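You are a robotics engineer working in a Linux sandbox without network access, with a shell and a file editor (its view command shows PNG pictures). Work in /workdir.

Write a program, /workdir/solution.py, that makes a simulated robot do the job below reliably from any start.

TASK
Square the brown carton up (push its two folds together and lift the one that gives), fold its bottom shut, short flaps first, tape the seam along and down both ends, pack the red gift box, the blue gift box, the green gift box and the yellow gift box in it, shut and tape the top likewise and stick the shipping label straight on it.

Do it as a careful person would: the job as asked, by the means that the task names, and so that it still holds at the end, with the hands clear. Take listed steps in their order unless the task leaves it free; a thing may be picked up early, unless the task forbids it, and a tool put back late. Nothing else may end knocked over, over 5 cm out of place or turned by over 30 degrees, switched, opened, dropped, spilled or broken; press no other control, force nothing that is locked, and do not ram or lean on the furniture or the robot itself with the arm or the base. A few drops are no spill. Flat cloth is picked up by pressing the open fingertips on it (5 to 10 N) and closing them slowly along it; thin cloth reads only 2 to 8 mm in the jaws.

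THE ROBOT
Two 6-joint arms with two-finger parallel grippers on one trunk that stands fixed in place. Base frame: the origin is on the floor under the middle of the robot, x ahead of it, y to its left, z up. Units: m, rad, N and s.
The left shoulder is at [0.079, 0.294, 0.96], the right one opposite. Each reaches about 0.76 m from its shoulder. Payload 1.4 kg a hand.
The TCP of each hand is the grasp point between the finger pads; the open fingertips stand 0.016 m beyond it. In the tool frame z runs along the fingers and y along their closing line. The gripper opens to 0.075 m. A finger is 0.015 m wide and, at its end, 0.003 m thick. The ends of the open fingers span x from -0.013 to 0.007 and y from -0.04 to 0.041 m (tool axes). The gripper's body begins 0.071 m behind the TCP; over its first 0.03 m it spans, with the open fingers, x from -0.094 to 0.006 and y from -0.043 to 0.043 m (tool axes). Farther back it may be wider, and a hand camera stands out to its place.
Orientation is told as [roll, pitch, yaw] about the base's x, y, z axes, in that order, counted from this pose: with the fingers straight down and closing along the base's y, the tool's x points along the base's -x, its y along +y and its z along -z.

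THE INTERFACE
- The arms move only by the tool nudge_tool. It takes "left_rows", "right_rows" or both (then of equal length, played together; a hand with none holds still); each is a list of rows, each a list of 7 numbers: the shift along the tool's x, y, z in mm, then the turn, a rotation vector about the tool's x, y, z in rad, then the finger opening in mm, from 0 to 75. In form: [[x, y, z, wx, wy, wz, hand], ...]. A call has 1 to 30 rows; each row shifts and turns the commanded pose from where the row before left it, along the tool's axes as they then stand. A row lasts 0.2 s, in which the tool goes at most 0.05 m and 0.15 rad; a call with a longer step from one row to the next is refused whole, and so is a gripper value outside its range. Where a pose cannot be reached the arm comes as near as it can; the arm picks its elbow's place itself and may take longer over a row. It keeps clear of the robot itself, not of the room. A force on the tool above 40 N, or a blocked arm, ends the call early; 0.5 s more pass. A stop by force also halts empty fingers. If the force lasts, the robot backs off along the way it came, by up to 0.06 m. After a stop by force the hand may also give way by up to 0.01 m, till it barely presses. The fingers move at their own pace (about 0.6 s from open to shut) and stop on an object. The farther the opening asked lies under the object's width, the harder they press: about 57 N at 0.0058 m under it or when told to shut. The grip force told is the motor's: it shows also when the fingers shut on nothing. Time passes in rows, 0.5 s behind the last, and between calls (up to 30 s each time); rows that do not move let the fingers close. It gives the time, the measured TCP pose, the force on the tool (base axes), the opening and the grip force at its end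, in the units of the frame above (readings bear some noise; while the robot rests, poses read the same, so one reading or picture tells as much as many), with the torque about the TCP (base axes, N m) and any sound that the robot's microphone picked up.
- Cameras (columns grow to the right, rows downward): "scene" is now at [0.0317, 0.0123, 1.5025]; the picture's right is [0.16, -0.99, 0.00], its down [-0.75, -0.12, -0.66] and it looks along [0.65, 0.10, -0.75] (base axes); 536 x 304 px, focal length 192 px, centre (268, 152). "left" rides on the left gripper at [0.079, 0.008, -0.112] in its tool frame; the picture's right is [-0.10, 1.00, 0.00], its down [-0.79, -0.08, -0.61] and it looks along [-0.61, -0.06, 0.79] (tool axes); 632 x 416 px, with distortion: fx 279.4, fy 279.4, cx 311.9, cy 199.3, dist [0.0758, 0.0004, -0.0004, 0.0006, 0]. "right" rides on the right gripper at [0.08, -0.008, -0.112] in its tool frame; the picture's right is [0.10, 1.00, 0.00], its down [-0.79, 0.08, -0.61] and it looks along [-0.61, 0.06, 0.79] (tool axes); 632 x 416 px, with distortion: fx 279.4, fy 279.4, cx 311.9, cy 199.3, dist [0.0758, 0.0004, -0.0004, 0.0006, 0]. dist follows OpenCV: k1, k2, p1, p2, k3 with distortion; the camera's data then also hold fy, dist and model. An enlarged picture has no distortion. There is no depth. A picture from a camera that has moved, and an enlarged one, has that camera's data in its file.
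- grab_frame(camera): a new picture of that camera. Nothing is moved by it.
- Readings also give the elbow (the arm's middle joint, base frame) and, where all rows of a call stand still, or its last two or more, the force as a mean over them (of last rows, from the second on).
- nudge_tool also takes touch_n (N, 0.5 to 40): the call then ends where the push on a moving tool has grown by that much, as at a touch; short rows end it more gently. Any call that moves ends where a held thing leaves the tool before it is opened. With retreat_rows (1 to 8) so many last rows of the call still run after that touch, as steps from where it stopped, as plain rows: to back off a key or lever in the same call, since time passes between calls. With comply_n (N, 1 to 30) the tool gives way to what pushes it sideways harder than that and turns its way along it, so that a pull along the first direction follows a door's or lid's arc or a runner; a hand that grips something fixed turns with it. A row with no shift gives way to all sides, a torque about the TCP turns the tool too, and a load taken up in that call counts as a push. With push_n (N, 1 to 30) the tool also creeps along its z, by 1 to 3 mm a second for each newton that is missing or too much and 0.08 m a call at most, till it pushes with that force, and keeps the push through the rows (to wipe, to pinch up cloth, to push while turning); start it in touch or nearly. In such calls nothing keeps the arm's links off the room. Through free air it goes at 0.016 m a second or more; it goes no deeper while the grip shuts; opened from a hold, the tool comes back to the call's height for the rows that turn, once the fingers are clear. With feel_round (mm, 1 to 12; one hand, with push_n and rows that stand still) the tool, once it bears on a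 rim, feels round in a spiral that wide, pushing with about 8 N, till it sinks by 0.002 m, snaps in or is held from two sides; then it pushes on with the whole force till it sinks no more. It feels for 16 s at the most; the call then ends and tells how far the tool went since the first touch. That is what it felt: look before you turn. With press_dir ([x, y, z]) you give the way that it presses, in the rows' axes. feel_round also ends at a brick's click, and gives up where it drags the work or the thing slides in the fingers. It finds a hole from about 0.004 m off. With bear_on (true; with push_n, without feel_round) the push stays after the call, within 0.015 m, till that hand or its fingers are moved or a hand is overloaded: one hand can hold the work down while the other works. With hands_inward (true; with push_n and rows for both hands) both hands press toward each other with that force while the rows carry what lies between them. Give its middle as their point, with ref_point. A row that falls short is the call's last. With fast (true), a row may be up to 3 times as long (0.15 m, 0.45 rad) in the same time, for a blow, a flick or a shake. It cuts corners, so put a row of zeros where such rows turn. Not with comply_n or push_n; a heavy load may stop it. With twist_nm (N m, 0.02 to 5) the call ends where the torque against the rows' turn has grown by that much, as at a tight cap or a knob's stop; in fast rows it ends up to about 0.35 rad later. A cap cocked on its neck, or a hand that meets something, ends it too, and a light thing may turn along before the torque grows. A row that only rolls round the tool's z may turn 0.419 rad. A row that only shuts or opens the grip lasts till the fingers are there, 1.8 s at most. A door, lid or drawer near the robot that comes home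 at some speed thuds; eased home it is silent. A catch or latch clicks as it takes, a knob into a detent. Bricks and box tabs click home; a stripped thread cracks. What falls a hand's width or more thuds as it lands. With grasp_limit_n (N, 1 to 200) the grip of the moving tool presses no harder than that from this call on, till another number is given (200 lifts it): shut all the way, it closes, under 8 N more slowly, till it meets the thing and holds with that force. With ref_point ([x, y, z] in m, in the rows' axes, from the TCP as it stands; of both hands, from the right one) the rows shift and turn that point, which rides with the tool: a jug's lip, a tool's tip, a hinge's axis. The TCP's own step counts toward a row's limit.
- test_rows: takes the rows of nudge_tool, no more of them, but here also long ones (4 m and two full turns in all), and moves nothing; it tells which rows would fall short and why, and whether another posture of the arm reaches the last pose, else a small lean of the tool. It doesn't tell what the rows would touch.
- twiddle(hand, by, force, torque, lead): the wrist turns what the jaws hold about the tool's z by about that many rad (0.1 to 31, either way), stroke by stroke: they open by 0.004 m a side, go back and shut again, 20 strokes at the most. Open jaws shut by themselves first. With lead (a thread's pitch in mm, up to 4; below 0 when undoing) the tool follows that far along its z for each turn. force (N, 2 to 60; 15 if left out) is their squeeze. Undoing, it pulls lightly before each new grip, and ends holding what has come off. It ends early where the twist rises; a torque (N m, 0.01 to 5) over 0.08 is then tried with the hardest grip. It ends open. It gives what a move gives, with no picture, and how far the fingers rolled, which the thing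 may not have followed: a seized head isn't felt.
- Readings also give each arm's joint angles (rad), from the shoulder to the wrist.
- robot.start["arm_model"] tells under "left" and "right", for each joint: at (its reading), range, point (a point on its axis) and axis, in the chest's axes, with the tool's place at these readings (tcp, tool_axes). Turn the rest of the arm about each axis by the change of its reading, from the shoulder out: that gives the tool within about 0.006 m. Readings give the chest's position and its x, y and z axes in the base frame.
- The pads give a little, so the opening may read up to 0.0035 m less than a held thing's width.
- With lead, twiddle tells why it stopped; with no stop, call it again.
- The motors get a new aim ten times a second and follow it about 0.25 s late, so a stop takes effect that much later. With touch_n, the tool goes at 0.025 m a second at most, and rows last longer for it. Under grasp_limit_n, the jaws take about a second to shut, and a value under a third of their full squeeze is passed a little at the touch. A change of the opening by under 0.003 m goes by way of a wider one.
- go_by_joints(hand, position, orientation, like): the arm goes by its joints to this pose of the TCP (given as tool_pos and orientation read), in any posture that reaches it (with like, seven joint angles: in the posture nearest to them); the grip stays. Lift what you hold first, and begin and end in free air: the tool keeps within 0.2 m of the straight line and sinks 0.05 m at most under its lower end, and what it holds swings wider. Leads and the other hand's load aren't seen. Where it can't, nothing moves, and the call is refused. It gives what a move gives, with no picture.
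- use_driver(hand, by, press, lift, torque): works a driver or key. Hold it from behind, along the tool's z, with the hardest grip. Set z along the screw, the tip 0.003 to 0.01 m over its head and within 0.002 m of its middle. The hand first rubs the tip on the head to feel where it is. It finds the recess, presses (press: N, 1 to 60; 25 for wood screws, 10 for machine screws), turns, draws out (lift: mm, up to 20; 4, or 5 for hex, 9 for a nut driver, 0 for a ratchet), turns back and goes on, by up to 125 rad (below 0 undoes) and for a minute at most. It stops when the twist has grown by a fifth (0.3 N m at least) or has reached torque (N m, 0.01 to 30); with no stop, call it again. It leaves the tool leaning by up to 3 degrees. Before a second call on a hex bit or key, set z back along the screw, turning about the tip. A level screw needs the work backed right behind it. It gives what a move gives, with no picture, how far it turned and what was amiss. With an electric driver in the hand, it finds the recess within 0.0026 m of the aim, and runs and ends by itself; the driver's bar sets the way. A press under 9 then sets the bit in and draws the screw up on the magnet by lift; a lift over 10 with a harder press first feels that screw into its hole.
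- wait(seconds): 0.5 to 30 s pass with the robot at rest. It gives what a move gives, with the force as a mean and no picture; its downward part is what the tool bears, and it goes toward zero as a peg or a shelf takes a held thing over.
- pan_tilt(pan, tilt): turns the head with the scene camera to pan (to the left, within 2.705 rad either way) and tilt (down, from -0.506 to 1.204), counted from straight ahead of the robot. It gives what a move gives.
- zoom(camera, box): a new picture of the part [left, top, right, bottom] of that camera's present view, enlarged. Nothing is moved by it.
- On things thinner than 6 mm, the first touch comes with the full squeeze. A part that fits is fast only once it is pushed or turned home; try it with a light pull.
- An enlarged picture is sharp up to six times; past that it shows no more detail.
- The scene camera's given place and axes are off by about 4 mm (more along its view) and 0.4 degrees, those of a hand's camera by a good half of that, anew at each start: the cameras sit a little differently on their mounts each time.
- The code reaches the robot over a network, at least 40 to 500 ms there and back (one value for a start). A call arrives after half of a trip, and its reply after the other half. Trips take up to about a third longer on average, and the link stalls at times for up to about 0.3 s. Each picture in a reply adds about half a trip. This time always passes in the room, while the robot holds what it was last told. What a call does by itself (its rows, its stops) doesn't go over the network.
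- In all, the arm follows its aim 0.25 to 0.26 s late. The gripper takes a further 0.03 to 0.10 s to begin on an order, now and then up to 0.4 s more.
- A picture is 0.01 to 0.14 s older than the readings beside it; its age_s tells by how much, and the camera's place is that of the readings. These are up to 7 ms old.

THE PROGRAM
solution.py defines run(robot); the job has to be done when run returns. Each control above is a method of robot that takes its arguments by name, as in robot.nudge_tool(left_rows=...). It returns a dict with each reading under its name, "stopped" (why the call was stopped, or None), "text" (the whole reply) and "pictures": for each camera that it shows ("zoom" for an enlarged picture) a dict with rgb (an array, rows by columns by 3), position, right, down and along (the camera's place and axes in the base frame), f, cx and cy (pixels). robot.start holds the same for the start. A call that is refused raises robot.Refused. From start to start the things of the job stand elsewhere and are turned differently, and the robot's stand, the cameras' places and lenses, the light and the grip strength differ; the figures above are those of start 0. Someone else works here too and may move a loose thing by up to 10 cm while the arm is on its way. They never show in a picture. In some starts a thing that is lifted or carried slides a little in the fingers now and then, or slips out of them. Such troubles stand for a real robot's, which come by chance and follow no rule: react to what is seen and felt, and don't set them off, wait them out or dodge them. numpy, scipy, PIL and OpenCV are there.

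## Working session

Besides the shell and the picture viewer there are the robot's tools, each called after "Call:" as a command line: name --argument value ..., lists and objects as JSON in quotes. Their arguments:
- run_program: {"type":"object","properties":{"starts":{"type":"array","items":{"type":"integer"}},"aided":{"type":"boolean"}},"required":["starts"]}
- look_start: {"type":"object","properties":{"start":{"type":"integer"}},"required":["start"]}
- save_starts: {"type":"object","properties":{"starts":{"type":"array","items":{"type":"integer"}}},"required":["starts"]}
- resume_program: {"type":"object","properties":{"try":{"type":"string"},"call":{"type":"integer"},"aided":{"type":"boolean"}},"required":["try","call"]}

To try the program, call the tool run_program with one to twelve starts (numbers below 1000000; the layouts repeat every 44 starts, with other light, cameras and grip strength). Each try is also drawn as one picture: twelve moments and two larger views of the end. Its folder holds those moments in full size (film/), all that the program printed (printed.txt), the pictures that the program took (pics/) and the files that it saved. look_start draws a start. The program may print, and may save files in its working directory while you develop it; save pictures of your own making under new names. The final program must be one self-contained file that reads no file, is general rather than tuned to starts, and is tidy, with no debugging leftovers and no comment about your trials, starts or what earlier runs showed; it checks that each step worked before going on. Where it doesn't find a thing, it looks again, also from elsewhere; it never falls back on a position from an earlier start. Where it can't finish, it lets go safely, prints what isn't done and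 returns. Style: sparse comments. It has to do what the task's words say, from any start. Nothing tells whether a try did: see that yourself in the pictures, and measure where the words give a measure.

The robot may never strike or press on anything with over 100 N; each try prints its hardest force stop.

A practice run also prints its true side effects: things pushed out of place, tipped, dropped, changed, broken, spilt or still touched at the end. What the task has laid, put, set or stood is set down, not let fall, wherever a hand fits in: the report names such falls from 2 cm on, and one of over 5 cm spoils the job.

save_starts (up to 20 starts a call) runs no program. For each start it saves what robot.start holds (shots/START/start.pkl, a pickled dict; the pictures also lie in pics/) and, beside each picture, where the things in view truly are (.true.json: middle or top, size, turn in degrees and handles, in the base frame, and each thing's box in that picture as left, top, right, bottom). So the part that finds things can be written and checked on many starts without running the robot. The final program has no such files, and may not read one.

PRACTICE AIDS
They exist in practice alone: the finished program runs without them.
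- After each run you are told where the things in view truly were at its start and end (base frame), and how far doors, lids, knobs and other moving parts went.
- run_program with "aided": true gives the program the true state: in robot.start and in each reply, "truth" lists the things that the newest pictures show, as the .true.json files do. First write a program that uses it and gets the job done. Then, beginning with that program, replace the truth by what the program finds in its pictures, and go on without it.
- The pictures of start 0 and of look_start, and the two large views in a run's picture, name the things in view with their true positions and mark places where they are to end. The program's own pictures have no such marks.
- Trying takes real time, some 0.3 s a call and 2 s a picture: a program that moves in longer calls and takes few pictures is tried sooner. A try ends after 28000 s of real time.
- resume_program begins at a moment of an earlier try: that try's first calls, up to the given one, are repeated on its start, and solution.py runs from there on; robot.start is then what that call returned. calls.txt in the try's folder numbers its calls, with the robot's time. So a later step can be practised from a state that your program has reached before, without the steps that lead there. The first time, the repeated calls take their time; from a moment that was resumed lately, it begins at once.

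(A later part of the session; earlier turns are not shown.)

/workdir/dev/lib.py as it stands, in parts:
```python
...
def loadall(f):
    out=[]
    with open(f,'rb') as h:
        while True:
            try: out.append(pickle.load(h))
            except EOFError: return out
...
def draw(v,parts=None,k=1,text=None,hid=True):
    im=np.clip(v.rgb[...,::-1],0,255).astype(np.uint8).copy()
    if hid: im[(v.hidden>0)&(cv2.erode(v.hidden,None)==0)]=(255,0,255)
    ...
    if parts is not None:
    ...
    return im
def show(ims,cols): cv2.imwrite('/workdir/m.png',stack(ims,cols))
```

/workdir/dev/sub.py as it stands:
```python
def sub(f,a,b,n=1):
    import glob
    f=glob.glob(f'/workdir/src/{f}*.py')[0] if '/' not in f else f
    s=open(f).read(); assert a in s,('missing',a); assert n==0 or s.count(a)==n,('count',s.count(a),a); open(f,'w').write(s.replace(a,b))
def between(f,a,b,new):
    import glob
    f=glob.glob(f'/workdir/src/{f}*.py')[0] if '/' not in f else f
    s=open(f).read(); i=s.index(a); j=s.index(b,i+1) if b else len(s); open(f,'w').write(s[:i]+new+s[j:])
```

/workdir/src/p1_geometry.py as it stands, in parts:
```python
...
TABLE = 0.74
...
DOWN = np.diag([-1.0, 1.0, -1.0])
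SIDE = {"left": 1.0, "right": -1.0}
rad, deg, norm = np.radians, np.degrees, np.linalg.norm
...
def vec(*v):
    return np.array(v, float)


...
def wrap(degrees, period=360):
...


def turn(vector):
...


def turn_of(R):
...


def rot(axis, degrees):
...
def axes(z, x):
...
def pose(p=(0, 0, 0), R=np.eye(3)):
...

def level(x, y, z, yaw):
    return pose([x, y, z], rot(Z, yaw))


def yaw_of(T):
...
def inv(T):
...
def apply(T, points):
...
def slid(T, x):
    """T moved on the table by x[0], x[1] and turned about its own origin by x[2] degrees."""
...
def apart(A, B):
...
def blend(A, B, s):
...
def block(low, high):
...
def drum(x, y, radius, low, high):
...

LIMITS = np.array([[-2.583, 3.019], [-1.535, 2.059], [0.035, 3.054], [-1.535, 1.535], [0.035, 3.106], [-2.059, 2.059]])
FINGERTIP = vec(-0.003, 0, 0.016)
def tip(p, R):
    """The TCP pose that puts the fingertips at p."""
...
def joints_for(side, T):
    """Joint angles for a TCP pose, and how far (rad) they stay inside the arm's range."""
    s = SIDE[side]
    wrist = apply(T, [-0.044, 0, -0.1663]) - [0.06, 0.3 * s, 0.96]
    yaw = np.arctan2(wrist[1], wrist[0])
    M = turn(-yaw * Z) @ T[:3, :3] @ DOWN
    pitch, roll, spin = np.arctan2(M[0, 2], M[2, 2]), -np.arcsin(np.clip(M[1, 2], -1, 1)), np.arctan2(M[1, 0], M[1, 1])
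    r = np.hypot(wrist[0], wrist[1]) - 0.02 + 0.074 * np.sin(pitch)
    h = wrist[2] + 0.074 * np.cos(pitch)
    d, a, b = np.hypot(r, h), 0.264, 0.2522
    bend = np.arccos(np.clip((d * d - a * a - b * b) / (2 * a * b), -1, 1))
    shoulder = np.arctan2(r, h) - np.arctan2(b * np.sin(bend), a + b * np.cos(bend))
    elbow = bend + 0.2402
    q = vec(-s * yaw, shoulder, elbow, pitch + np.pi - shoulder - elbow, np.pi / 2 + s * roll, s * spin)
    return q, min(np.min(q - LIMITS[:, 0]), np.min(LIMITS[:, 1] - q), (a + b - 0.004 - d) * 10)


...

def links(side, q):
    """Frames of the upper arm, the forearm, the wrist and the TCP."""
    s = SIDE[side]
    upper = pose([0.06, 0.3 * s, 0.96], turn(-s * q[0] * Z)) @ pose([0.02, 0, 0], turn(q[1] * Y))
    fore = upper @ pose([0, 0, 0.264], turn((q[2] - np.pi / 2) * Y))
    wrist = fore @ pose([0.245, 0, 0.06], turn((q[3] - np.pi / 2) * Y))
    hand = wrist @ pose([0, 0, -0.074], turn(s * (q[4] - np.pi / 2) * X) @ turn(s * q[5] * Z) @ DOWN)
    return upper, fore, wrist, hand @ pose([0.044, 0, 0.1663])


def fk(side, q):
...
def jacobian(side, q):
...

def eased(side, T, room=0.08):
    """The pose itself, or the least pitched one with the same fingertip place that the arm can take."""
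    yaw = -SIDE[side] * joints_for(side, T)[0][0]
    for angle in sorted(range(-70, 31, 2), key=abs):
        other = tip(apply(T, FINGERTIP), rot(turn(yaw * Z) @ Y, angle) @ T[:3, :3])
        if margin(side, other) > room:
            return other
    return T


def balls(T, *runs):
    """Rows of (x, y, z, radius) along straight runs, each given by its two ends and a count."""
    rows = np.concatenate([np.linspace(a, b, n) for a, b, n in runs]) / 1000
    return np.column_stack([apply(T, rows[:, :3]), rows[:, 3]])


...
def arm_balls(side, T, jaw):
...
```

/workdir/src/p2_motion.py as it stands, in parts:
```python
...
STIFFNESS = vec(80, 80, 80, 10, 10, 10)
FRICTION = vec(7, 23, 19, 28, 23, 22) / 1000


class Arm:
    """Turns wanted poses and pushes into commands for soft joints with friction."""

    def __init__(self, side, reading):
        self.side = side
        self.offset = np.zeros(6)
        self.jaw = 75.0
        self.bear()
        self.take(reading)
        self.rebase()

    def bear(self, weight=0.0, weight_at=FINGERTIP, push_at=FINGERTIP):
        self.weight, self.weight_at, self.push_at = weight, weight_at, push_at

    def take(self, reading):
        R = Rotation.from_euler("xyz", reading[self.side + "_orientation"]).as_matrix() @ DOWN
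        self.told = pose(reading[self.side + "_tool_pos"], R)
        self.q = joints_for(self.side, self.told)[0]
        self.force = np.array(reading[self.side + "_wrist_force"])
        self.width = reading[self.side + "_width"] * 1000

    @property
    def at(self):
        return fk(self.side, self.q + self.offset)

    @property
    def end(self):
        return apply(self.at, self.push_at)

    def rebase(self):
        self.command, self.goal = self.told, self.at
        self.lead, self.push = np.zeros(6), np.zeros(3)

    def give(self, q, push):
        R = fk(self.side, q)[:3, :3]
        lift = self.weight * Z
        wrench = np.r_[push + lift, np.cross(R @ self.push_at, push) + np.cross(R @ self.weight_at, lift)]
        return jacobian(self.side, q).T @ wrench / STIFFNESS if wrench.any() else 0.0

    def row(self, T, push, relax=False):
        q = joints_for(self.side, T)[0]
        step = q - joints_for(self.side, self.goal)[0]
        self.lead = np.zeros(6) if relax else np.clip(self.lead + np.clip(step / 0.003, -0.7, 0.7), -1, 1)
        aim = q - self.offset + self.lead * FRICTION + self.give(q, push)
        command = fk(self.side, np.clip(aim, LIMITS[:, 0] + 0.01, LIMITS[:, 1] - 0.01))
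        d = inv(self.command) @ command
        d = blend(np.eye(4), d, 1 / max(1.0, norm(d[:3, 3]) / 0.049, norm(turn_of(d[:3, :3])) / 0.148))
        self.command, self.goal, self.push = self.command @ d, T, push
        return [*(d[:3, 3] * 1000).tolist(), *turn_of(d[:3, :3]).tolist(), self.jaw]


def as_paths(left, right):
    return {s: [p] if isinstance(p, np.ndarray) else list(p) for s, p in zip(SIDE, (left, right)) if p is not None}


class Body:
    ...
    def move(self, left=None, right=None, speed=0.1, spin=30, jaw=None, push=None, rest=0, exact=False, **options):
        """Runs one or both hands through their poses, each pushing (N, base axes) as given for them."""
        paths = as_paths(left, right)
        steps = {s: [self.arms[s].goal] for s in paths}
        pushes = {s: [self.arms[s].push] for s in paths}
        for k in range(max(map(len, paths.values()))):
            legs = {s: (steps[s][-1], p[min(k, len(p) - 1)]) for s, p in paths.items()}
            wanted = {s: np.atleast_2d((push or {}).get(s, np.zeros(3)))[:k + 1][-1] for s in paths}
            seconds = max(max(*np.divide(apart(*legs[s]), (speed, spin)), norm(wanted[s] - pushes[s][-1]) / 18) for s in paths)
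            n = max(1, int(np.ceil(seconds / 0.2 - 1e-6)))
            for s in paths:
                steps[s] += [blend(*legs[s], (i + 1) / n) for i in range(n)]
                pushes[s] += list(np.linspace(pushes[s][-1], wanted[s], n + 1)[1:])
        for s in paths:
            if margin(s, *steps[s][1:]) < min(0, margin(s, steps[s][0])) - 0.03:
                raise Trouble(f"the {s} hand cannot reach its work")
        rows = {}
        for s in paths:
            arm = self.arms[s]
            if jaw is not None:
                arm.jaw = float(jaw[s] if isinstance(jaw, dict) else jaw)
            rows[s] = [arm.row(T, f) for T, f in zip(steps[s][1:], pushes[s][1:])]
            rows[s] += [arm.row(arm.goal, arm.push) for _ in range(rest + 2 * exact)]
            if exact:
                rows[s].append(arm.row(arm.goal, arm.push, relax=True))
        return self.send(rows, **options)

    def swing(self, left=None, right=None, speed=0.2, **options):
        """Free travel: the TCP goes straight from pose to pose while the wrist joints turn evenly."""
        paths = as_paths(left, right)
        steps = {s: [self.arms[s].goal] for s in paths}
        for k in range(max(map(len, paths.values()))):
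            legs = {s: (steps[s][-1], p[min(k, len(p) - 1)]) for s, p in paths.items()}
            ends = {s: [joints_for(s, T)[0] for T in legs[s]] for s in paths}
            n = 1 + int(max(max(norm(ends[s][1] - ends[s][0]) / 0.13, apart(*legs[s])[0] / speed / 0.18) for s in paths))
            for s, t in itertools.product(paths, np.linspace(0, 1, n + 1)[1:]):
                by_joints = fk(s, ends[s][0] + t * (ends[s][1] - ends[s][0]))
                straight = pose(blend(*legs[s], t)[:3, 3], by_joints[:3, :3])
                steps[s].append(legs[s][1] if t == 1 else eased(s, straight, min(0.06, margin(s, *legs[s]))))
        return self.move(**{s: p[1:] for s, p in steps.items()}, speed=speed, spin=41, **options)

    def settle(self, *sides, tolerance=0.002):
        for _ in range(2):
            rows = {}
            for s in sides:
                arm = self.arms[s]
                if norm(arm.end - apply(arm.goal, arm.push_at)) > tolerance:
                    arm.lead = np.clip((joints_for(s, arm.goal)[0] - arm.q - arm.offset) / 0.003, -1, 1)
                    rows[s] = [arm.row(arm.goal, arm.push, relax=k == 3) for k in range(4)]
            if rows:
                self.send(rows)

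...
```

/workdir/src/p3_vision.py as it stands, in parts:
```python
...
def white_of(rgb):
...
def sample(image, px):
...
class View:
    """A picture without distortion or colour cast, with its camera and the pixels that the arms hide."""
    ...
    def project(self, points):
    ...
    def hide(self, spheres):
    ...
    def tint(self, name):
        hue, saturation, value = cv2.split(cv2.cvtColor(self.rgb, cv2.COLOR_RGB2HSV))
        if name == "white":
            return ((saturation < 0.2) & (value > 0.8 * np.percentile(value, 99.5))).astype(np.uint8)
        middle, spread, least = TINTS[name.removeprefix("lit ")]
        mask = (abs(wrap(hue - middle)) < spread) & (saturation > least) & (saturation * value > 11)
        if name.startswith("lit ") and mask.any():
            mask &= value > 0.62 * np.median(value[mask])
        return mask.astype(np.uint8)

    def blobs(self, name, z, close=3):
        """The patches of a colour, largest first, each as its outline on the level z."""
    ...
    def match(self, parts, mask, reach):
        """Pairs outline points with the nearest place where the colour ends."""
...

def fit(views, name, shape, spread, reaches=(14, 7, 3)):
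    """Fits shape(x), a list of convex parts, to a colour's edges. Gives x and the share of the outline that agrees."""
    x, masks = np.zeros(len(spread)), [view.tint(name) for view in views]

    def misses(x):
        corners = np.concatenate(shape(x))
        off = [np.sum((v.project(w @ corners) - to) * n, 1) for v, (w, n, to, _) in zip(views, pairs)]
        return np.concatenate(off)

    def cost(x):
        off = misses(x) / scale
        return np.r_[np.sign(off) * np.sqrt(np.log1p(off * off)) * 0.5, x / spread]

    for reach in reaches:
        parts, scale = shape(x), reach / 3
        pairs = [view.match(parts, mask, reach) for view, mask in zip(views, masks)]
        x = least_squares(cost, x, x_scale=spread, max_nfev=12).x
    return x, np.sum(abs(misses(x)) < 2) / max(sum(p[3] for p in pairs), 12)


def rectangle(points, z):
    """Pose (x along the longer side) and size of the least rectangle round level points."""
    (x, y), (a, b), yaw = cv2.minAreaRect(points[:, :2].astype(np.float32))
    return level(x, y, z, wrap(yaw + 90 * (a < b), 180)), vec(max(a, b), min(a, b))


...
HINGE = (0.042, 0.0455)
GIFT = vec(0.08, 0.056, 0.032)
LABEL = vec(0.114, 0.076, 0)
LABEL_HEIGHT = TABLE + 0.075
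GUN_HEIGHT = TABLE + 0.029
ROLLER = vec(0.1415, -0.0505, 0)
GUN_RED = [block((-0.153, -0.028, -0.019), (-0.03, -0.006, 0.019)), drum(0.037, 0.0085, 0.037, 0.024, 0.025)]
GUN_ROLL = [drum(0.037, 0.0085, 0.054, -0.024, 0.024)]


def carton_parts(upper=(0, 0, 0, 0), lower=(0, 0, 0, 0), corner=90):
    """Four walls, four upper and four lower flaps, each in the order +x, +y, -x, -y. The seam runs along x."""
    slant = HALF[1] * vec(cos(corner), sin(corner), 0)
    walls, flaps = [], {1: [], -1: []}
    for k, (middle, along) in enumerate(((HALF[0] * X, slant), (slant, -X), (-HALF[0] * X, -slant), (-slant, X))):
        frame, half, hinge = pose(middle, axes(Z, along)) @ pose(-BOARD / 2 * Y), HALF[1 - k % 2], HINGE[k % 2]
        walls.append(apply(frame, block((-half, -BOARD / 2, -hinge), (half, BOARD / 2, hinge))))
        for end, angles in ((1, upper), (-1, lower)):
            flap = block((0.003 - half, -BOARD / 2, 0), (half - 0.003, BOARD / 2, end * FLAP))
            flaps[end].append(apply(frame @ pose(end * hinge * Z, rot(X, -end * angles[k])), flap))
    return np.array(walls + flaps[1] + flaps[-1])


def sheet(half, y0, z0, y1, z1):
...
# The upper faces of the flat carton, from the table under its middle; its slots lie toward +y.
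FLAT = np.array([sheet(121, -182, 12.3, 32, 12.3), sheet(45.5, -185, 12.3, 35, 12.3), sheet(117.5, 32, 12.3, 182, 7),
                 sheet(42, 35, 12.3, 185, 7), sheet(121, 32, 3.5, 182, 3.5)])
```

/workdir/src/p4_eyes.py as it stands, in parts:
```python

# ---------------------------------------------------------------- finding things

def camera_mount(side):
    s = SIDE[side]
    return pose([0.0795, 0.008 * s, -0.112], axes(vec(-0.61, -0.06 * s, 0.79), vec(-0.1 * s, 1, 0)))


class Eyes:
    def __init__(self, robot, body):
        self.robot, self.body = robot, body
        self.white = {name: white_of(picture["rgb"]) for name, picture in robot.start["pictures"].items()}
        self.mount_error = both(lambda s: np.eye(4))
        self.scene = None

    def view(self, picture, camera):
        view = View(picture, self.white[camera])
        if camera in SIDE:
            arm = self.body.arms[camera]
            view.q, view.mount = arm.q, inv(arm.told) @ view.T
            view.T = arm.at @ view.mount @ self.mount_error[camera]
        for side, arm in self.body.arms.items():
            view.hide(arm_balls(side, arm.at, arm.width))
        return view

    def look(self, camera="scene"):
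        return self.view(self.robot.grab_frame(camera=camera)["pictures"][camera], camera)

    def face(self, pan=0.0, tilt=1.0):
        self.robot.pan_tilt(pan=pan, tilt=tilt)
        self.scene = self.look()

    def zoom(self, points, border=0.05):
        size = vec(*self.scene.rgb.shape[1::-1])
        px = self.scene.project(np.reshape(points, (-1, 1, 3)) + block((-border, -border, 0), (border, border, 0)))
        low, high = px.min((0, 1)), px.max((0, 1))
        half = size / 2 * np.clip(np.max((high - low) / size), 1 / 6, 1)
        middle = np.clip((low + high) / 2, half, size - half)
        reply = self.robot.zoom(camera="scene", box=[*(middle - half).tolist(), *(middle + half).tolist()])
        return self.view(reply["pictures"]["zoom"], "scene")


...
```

```bash
cd /workdir && python3 - <<'E'
exec(open('dev/sub.py').read())
sub('p1','[0.035, 3.054]','[0.45, 3.054]')
sub('p1','''    """Joint angles for a TCP pose, and how far (rad) they stay inside the arm's range."""\n''','')
between('p1','    q = vec(-s * yaw, shoulder','def links','''    return vec(-s * yaw, shoulder, elbow, pitch + np.pi - shoulder - elbow, np.pi / 2 + s * roll, s * spin)


''')
between('p1','def eased','def balls','')
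sub('p1','def level(','''def small(x):
    return pose(x[:3], turn(x[3:6]))


def level(''')
between('p2','class Arm:','def as_paths','''class Arm:
    """Turns wanted poses and pushes into commands for soft joints with friction, play and false zeros."""

    def __init__(self, side, reading):
        self.side = side
        self.base, self.offset = np.eye(4), np.zeros(6)
        self.q, self.slack = np.zeros(6), np.zeros(6)
        self.jaw = 75.0
        self.bear()
        self.take(reading)
        self.rebase()

    def bear(self, weight=0.0, weight_at=FINGERTIP, push_at=FINGERTIP):
        self.weight, self.weight_at, self.push_at = weight, weight_at, push_at

    def take(self, reading):
        R = Rotation.from_euler("xyz", reading[self.side + "_orientation"]).as_matrix() @ DOWN
        self.told = pose(reading[self.side + "_tool_pos"], R)
        q = joints_for(self.side, self.told)
        self.q, self.slack = q, np.clip(self.slack + self.q - q, -PLAY, PLAY)
        self.force = np.array(reading[self.side + "_wrist_force"])
        self.width = reading[self.side + "_width"] * 1000

    @property
    def at(self):
        return self.base @ fk(self.side, self.q + self.slack + self.offset)

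    @property
    def end(self):
        return apply(self.at, self.push_at)

    @property
    def miss(self):
        return self.end - apply(self.goal, self.push_at)

    def joints(self, T):
        return joints_for(self.side, inv(self.base) @ T) - self.offset

    def margin(self, *poses):
        q = np.array([self.joints(T) for T in poses])
        return min(np.min(q - LIMITS[:, 0]), np.min(LIMITS[:, 1] - q))

    def eased(self, T, room=0.1):
        """The pose itself, or the least pitched one with the same fingertip place that the arm can take."""
        across = turn(-SIDE[self.side] * self.joints(T)[0] * Z) @ Y
        for angle in sorted(range(-70, 31, 2), key=abs):
            other = tip(apply(T, FINGERTIP), rot(across, angle) @ T[:3, :3])
            if self.margin(other) > room:
                return other
        return T

    def rebase(self):
        self.command, self.goal = self.told, self.at
        self.lead, self.push = np.zeros(6), np.zeros(3)

    def give(self, q, push):
        R = fk(self.side, q)[:3, :3]
        lift = self.weight * Z
        wrench = np.r_[push + lift, np.cross(R @ self.push_at, push) + np.cross(R @ self.weight_at, lift)]
        return jacobian(self.side, q).T @ wrench / STIFFNESS if wrench.any() else 0.0

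    def row(self, T, push, relax=False):
        q = self.joints(T)
        step = q - self.joints(self.goal)
        self.lead = np.zeros(6) if relax else np.clip(self.lead + np.clip(step / 0.003, -0.7, 0.7), -1, 1)
        aim = q + self.lead * FRICTION + self.give(q, push)
        d = inv(self.command) @ fk(self.side, np.clip(aim, LIMITS[:, 0] + 0.01, LIMITS[:, 1] - 0.01))
        d = blend(np.eye(4), d, 1 / max(1.0, norm(d[:3, 3]) / 0.049, norm(turn_of(d[:3, :3])) / 0.148))
        self.command, self.goal, self.push = self.command @ d, T, push
        return [*(d[:3, 3] * 1000).tolist(), *turn_of(d[:3, :3]).tolist(), self.jaw]


''')
sub('p2','FRICTION = vec(7, 23, 19, 28, 23, 22) / 1000\n','FRICTION = vec(7, 23, 19, 28, 23, 22) / 1000\nPLAY = 0.002\n')
sub('p2','if margin(s, *steps[s][1:]) < min(0, margin(s, steps[s][0])) - 0.03:','if self.arms[s].margin(*steps[s]) < min(0, self.arms[s].margin(steps[s][0])) - 0.05:')
sub('p2','[joints_for(s, T)[0] for T in legs[s]]','[joints_for(s, T) for T in legs[s]]')
sub('p2','''                steps[s].append(legs[s][1] if t == 1 else eased(s, straight, min(0.06, margin(s, *legs[s]))))''','''                room = min(0.06, self.arms[s].margin(*legs[s]))
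                steps[s].append(legs[s][1] if t == 1 else self.arms[s].eased(straight, room))''')
sub('p2','norm(arm.end - apply(arm.goal, arm.push_at))','norm(arm.miss)')
sub('p2','(joints_for(s, arm.goal)[0] - arm.q - arm.offset)','(arm.joints(arm.goal) - arm.q)')
between('p3','def fit(','def rectangle','''def fit(targets, shape, spread, reaches=(14, 7, 3)):
    """Fits x so that, for each (view, colour) of targets, the convex parts in shape(x) end where that colour does.

    Gives x and the share of the outlines that agrees."""
    x, masks = np.zeros(len(spread)), [view.tint(name) for view, name in targets]

    def misses(x):
        return np.concatenate([np.sum((view.project(w @ np.concatenate(parts)) - to) * n, 1)
                               for (view, _), parts, (w, n, to, _) in zip(targets, shape(x), pairs)])

    def cost(x):
        off = misses(x) / scale
        return np.r_[np.sign(off) * np.sqrt(np.log1p(off * off)) * 0.4, x / spread]

    for reach in reaches:
        scale = reach / 3
        pairs = [view.match(parts, mask, reach) for (view, _), parts, mask in zip(targets, shape(x), masks)]
        x = least_squares(cost, x, x_scale=spread, max_nfev=12).x
    return x, np.sum(abs(misses(x)) < 2) / max(sum(p[3] for p in pairs), 20)


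def fit_on_table(view, model, T, reaches=(14, 7, 3)):
    """Slides and turns a model, given as convex parts by colour, from the pose T onto its picture."""
    x, share = fit([(view, name) for name in model], lambda x: placed(model, slid(T, x)), vec(0.03, 0.03, 15), reaches)
    return slid(T, x), share


def placed(model, T):
    return [[apply(T, part) for part in parts] for parts in model.values()]


''')
between('p3','GIFT = vec','def carton_parts','''GIFT = vec(0.08, 0.056, 0.032)
GIFT_BLOCK = block(-GIFT / 2, GIFT / 2)
COLOURS = ("red", "blue", "green", "yellow")
LABEL = block((-0.057, -0.038, 0), (0.057, 0.038, 0))
LABEL_HEIGHT = TABLE + 0.075
FEEDER = block((-0.057, -0.06, -0.075), (0.085, 0.06, 0))
GUN_HEIGHT = TABLE + 0.029
ROLL, ROLLER = vec(0.037, 0.0085, 0.024), vec(0.1415, -0.0505, 0)
HANDLE = block((-0.153, -0.028, -0.019), (-0.03, -0.006, 0.019))
GUN = {"red": [HANDLE], "tape": [drum(*ROLL[:2], 0.054, -ROLL[2], ROLL[2])]}


''')
sub('p3','sheet(121,','sheet(121.5,',2); sub('p3','sheet(117.5,','sheet(118,')
open('src/p4_eyes.py','w').write('''
# ---------------------------------------------------------------- finding things

def best(fits, least):
    T, share = max(fits, key=lambda found: found[1], default=(None, 0))
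    return T if share >= least else None


def flat_in(view):
    fits = []
    for blob in view.blobs("card", TABLE + 0.008, 7)[:4]:
        T, size = rectangle(blob, TABLE)
        if size[0] > 0.3 and 0.17 < size[1] < 0.4:
            T = slid(T, (0, 0, 90))
            fits.append(fit_on_table(view, {"lit card": FLAT}, T))
    T = best(fits, 0.3)
    if T is None:
        return None

    def slots(T):
        lines = [[(x, y, 0.012) for x in (-0.11, -0.09, -0.07, 0.07, 0.09, 0.11)] for y in np.linspace(0.02, 0.05, 31)]
        light = sample(view.rgb[..., 0], view.project(apply(T, lines))).mean(1)
        return light.min() / np.median(light)

    return best([fit_on_table(view, {"lit card": FLAT}, min(T, slid(T, (0, 0, 180)), key=slots))], 0.45)


def gift_in(view, colour, floor=TABLE, where=lambda p: True):
    fits = []
    for blob in view.blobs(colour, floor + GIFT[2] / 2, 5)[:8]:
        T, size = rectangle(blob, floor + GIFT[2] / 2)
        if 0.05 < size[0] < 0.18 and 0.03 < size[1] < 0.13 and 0.1 < T[0, 3] < 0.85 and abs(T[1, 3]) < 0.7 and where(T[:3, 3]):
            reach = np.clip(0.014 * view.focal[0] / apart(T, view.T)[0], 4, 24)
            fits += [fit_on_table(view, {colour: [GIFT_BLOCK]}, slid(T, (0, 0, a)), (reach, reach, reach / 2, 3)) for a in (0, 45, 90, 135)]
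    return best(fits, 0.55)


def gun_in(view):
    fits, red = [], [rectangle(blob, GUN_HEIGHT) for blob in view.blobs("red", GUN_HEIGHT + ROLL[2])[:8]]
    for (hub, size), (handle, length) in itertools.permutations(red, 2):
        d = (hub - handle)[:3, 3]
        if 0.06 < size[1] <= size[0] < 0.09 and length[0] > 0.09 and 0.1 < norm(d) < 0.18:
            T = level(*hub[:3, 3], deg(np.arctan2(d[1], d[0])) - 8) @ pose(-ROLL * [1, 1, 0])
            fits.append(fit_on_table(view, GUN, T))
    return best(fits, 0.35)


def label_in(view):
    fits = []
    for blob in view.blobs("paper", LABEL_HEIGHT)[:40]:
        T, size = rectangle(blob, LABEL_HEIGHT)
        if norm(size - [0.114, 0.076]) < 0.03 and 0.3 < T[0, 3] < 0.95 and abs(T[1, 3]) < 0.7:
            behind = lambda T: sample(view.rgb[..., 1], view.project(apply(T, [(0.05, y, 0) for y in (-0.05, 0.05)] + [(0.07, 0, 0)]))).sum()
            fits.append(fit_on_table(view, {"paper": [LABEL]}, min(T, slid(T, (0, 0, 180)), key=behind), (7, 3)))
    return best(fits, 0.6)


def camera_mount(side):
    s = SIDE[side]
    return pose([0.0795, 0.008 * s, -0.112], axes(vec(-0.61, -0.06 * s, 0.79), vec(-0.1 * s, 1, 0)))


class Eyes:
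    def __init__(self, robot, body):
        self.robot, self.body = robot, body
        self.white = {name: white_of(picture["rgb"]) for name, picture in robot.start["pictures"].items()}
        self.error = {name: np.eye(4) for name in self.white}
        self.scene = None

    def view(self, picture, camera):
        view = View(picture, self.white[camera])
        if camera in SIDE:
            arm = self.body.arms[camera]
            view.q, view.mount = arm.q + arm.slack, inv(arm.told) @ view.T
            view.T = arm.at @ view.mount
        view.T = view.T @ self.error[camera]
        for side, arm in self.body.arms.items():
            view.hide(arm_balls(side, arm.at, arm.width))
        return view

    def look(self, camera="scene"):
        return self.view(self.robot.grab_frame(camera=camera)["pictures"][camera], camera)

    def face(self, pan=0.0, tilt=1.0):
        self.robot.pan_tilt(pan=pan, tilt=tilt)
        self.scene = self.look()

    def zoom(self, points, border=0.05):
        size = vec(*self.scene.rgb.shape[1::-1])
        px = self.scene.project(np.reshape(points, (-1, 1, 3)) + block((-border, -border, 0), (border, border, 0)))
        low, high = px.min((0, 1)), px.max((0, 1))
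        half = size / 2 * np.clip(np.max((high - low) / size), 1 / 6, 1)
        middle = np.clip((low + high) / 2, half, size - half)
        reply = self.robot.zoom(camera="scene", box=[*(middle - half).tolist(), *(middle + half).tolist()])
        return self.view(reply["pictures"]["zoom"], "scene")

    def calibrate_head(self, view, flat):
        """The flat carton's known size tells how the head camera really sits. Gives the carton's pose."""
        spread = vec(0.004, 0.004, 0.008, 0.007, 0.007, 0.007, 0.03, 0.03, 5)
        shape = lambda x: [apply(view.T @ inv(view.T @ small(x)) @ slid(flat, x[6:]), FLAT)]
        x, _ = fit([(view, "lit card")], shape, spread, (5, 3))
        self.error["scene"] = self.error["scene"] @ small(x)
        return slid(flat, x[6:])

    def calibrate_arm(self, arm, views, flat):
        """Finds an arm's joint zeros, base and camera mount from its own pictures of the flat carton."""
        shoulder = pose([0.06, 0.3 * SIDE[arm.side], 0.96])
        base = lambda x: shoulder @ small(x[6:]) @ inv(shoulder)
        camera = lambda view, x: base(x) @ fk(arm.side, view.q + x[:6]) @ view.mount @ small(x[12:])
        spread = np.repeat([0.015, 0.04, 0.008, 0.015, 0.0015, 0.003], 3)
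        x, share = fit([(view, "lit card") for view in views],
                       lambda x: [apply(view.T @ inv(camera(view, x)) @ flat, FLAT) for view in views], spread, (40, 30, 16, 8, 4, 3))
        if share > 0.6:
            arm.offset, arm.base, self.error[arm.side] = x[:6], base(x), small(x[12:])
            arm.goal = arm.at
        return share > 0.6

''')
sub('p3','''        if name == "white":
            return ((saturation < 0.2) & (value > 0.8 * np.percentile(value, 99.5))).astype(np.uint8)
''','''        if name == "paper":
            return ((saturation < 0.2) & (value > 0.88 * cv2.dilate(value, np.ones((25, 25)))) & (value > 1.08 * np.median(value))).astype(np.uint8)
''')
E
cat > dev/c1.py <<'E'
exec(open('/workdir/dev/lib.py').read())
def views(run):
    out=[]
    for r in loadall(f'/workdir/runs/{run}/views.pkl'):
        v=View(r['picture'],r['white']); v.hidden=np.unpackbits(r['hidden']).reshape(v.hidden.shape); v.rec=r; v.camera=r['camera']; v.truth={t['name']:t for t in r['truth']}
        if v.camera in SIDE:
            a=r['arms'][v.camera]; v.q=a['q']+a.get('slack',0); v.mount=inv(a['told'])@v.T
        v.T=r['T']; out.append(v)
    return out
def true_flat(t): return level(*t['centre'][:2],TABLE,t['yaw']+90)@pose([0,-.075,0])
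def err(T,t,per=360,dy=0):
    if T is None: return 'None'
    if t is None: return '?'
    if isinstance(t,dict): t=level(*t['centre'],t['yaw']+dy)
    d=(T-t)[:2,3]*1000; return f'({d[0]:.0f} {d[1]:.0f} {wrap(yaw_of(T)-yaw_of(t),per):.1f})'
E
cat > dev/c6.py <<'E'
exec(open('/workdir/dev/c1.py').read())
ims=[]
for n in (0,2,4,7,11,13,16,17):
    V=views(f'033_start{n}'); t=V[0].truth; T=true_flat(t['brown carton'])
    e=Eyes.__new__(Eyes); e.error={'scene':np.eye(4)}
    F0=flat_in(V[0]); F=flat_in(V[3]); F2=e.calibrate_head(V[3],F)
    for v in V[:4]: v.T=v.T@e.error['scene']
    g=gun_in(V[2]); l=label_in(V[2])
    print(n,err(F0,T),err(F2,T),'|',*[err(gift_in(V[1],c),t.get(c+' gift box'),180) for c in COLOURS],'|',err(g,t.get('red tape gun')),err(l,t.get('shipping label'),dy=90))
    im=draw(V[2],sum(placed(GUN,g),[]) if g is not None else None); im[V[2].tint('paper')>0]=(255,255,0); im[V[2].tint('tape')>0]//=2
    ims.append(im[:,60:500])
show(ims,4)
E
time OMP_NUM_THREADS=1 python3 dev/c6.py
```

```text
0 (1 0 0.2) (-3 -2 -0.2) | (-1 -2 -89.5) (-1 -3 -89.5) None (-1 -3 89.3) | (-0 -2 2.6) (-4 -1 179.9)
2 (-4 1 0.7) (-4 1 0.2) | None None (-3 -0 -89.7) None | (-3 4 -1.0) (-5 2 179.8)
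4 (10 -0 -0.1) (7 2 -0.3) | None None None (5 2 89.2) | None (8 3 -0.1)
7 (1 -1 0.6) (-5 -1 0.4) | None None (-6 -3 -89.1) (-6 -2 -89.5) | (-5 1 -1.6) (-5 -1 -179.8)
11 (-0 -3 -0.5) (-3 -4 -0.3) | (-2 -5 -89.5) None None (-2 -5 -89.4) | (-3 -3 -1.2) (-3 -5 179.9)
13 (-4 6 -0.3) (-3 4 -0.5) | None (-3 5 89.9) (-2 4 89.7) (-2 5 -89.5) | (-3 7 -1.6) (-3 5 -179.9)
16 (-2 -3 -0.8) (2 -4 -0.7) | (4 -5 89.8) (4 -3 -89.6) (3 -5 88.9) (4 -4 -88.5) | (0 -4 -1.2) (1 -6 179.9)
17 (4 4 0.8) (1 2 0.8) | None None (-1 0 -89.7) (0 -0 89.8) | None (1 2 -179.5)
real	0m3.923s
user	0m4.027s
sys	0m0.180s
```

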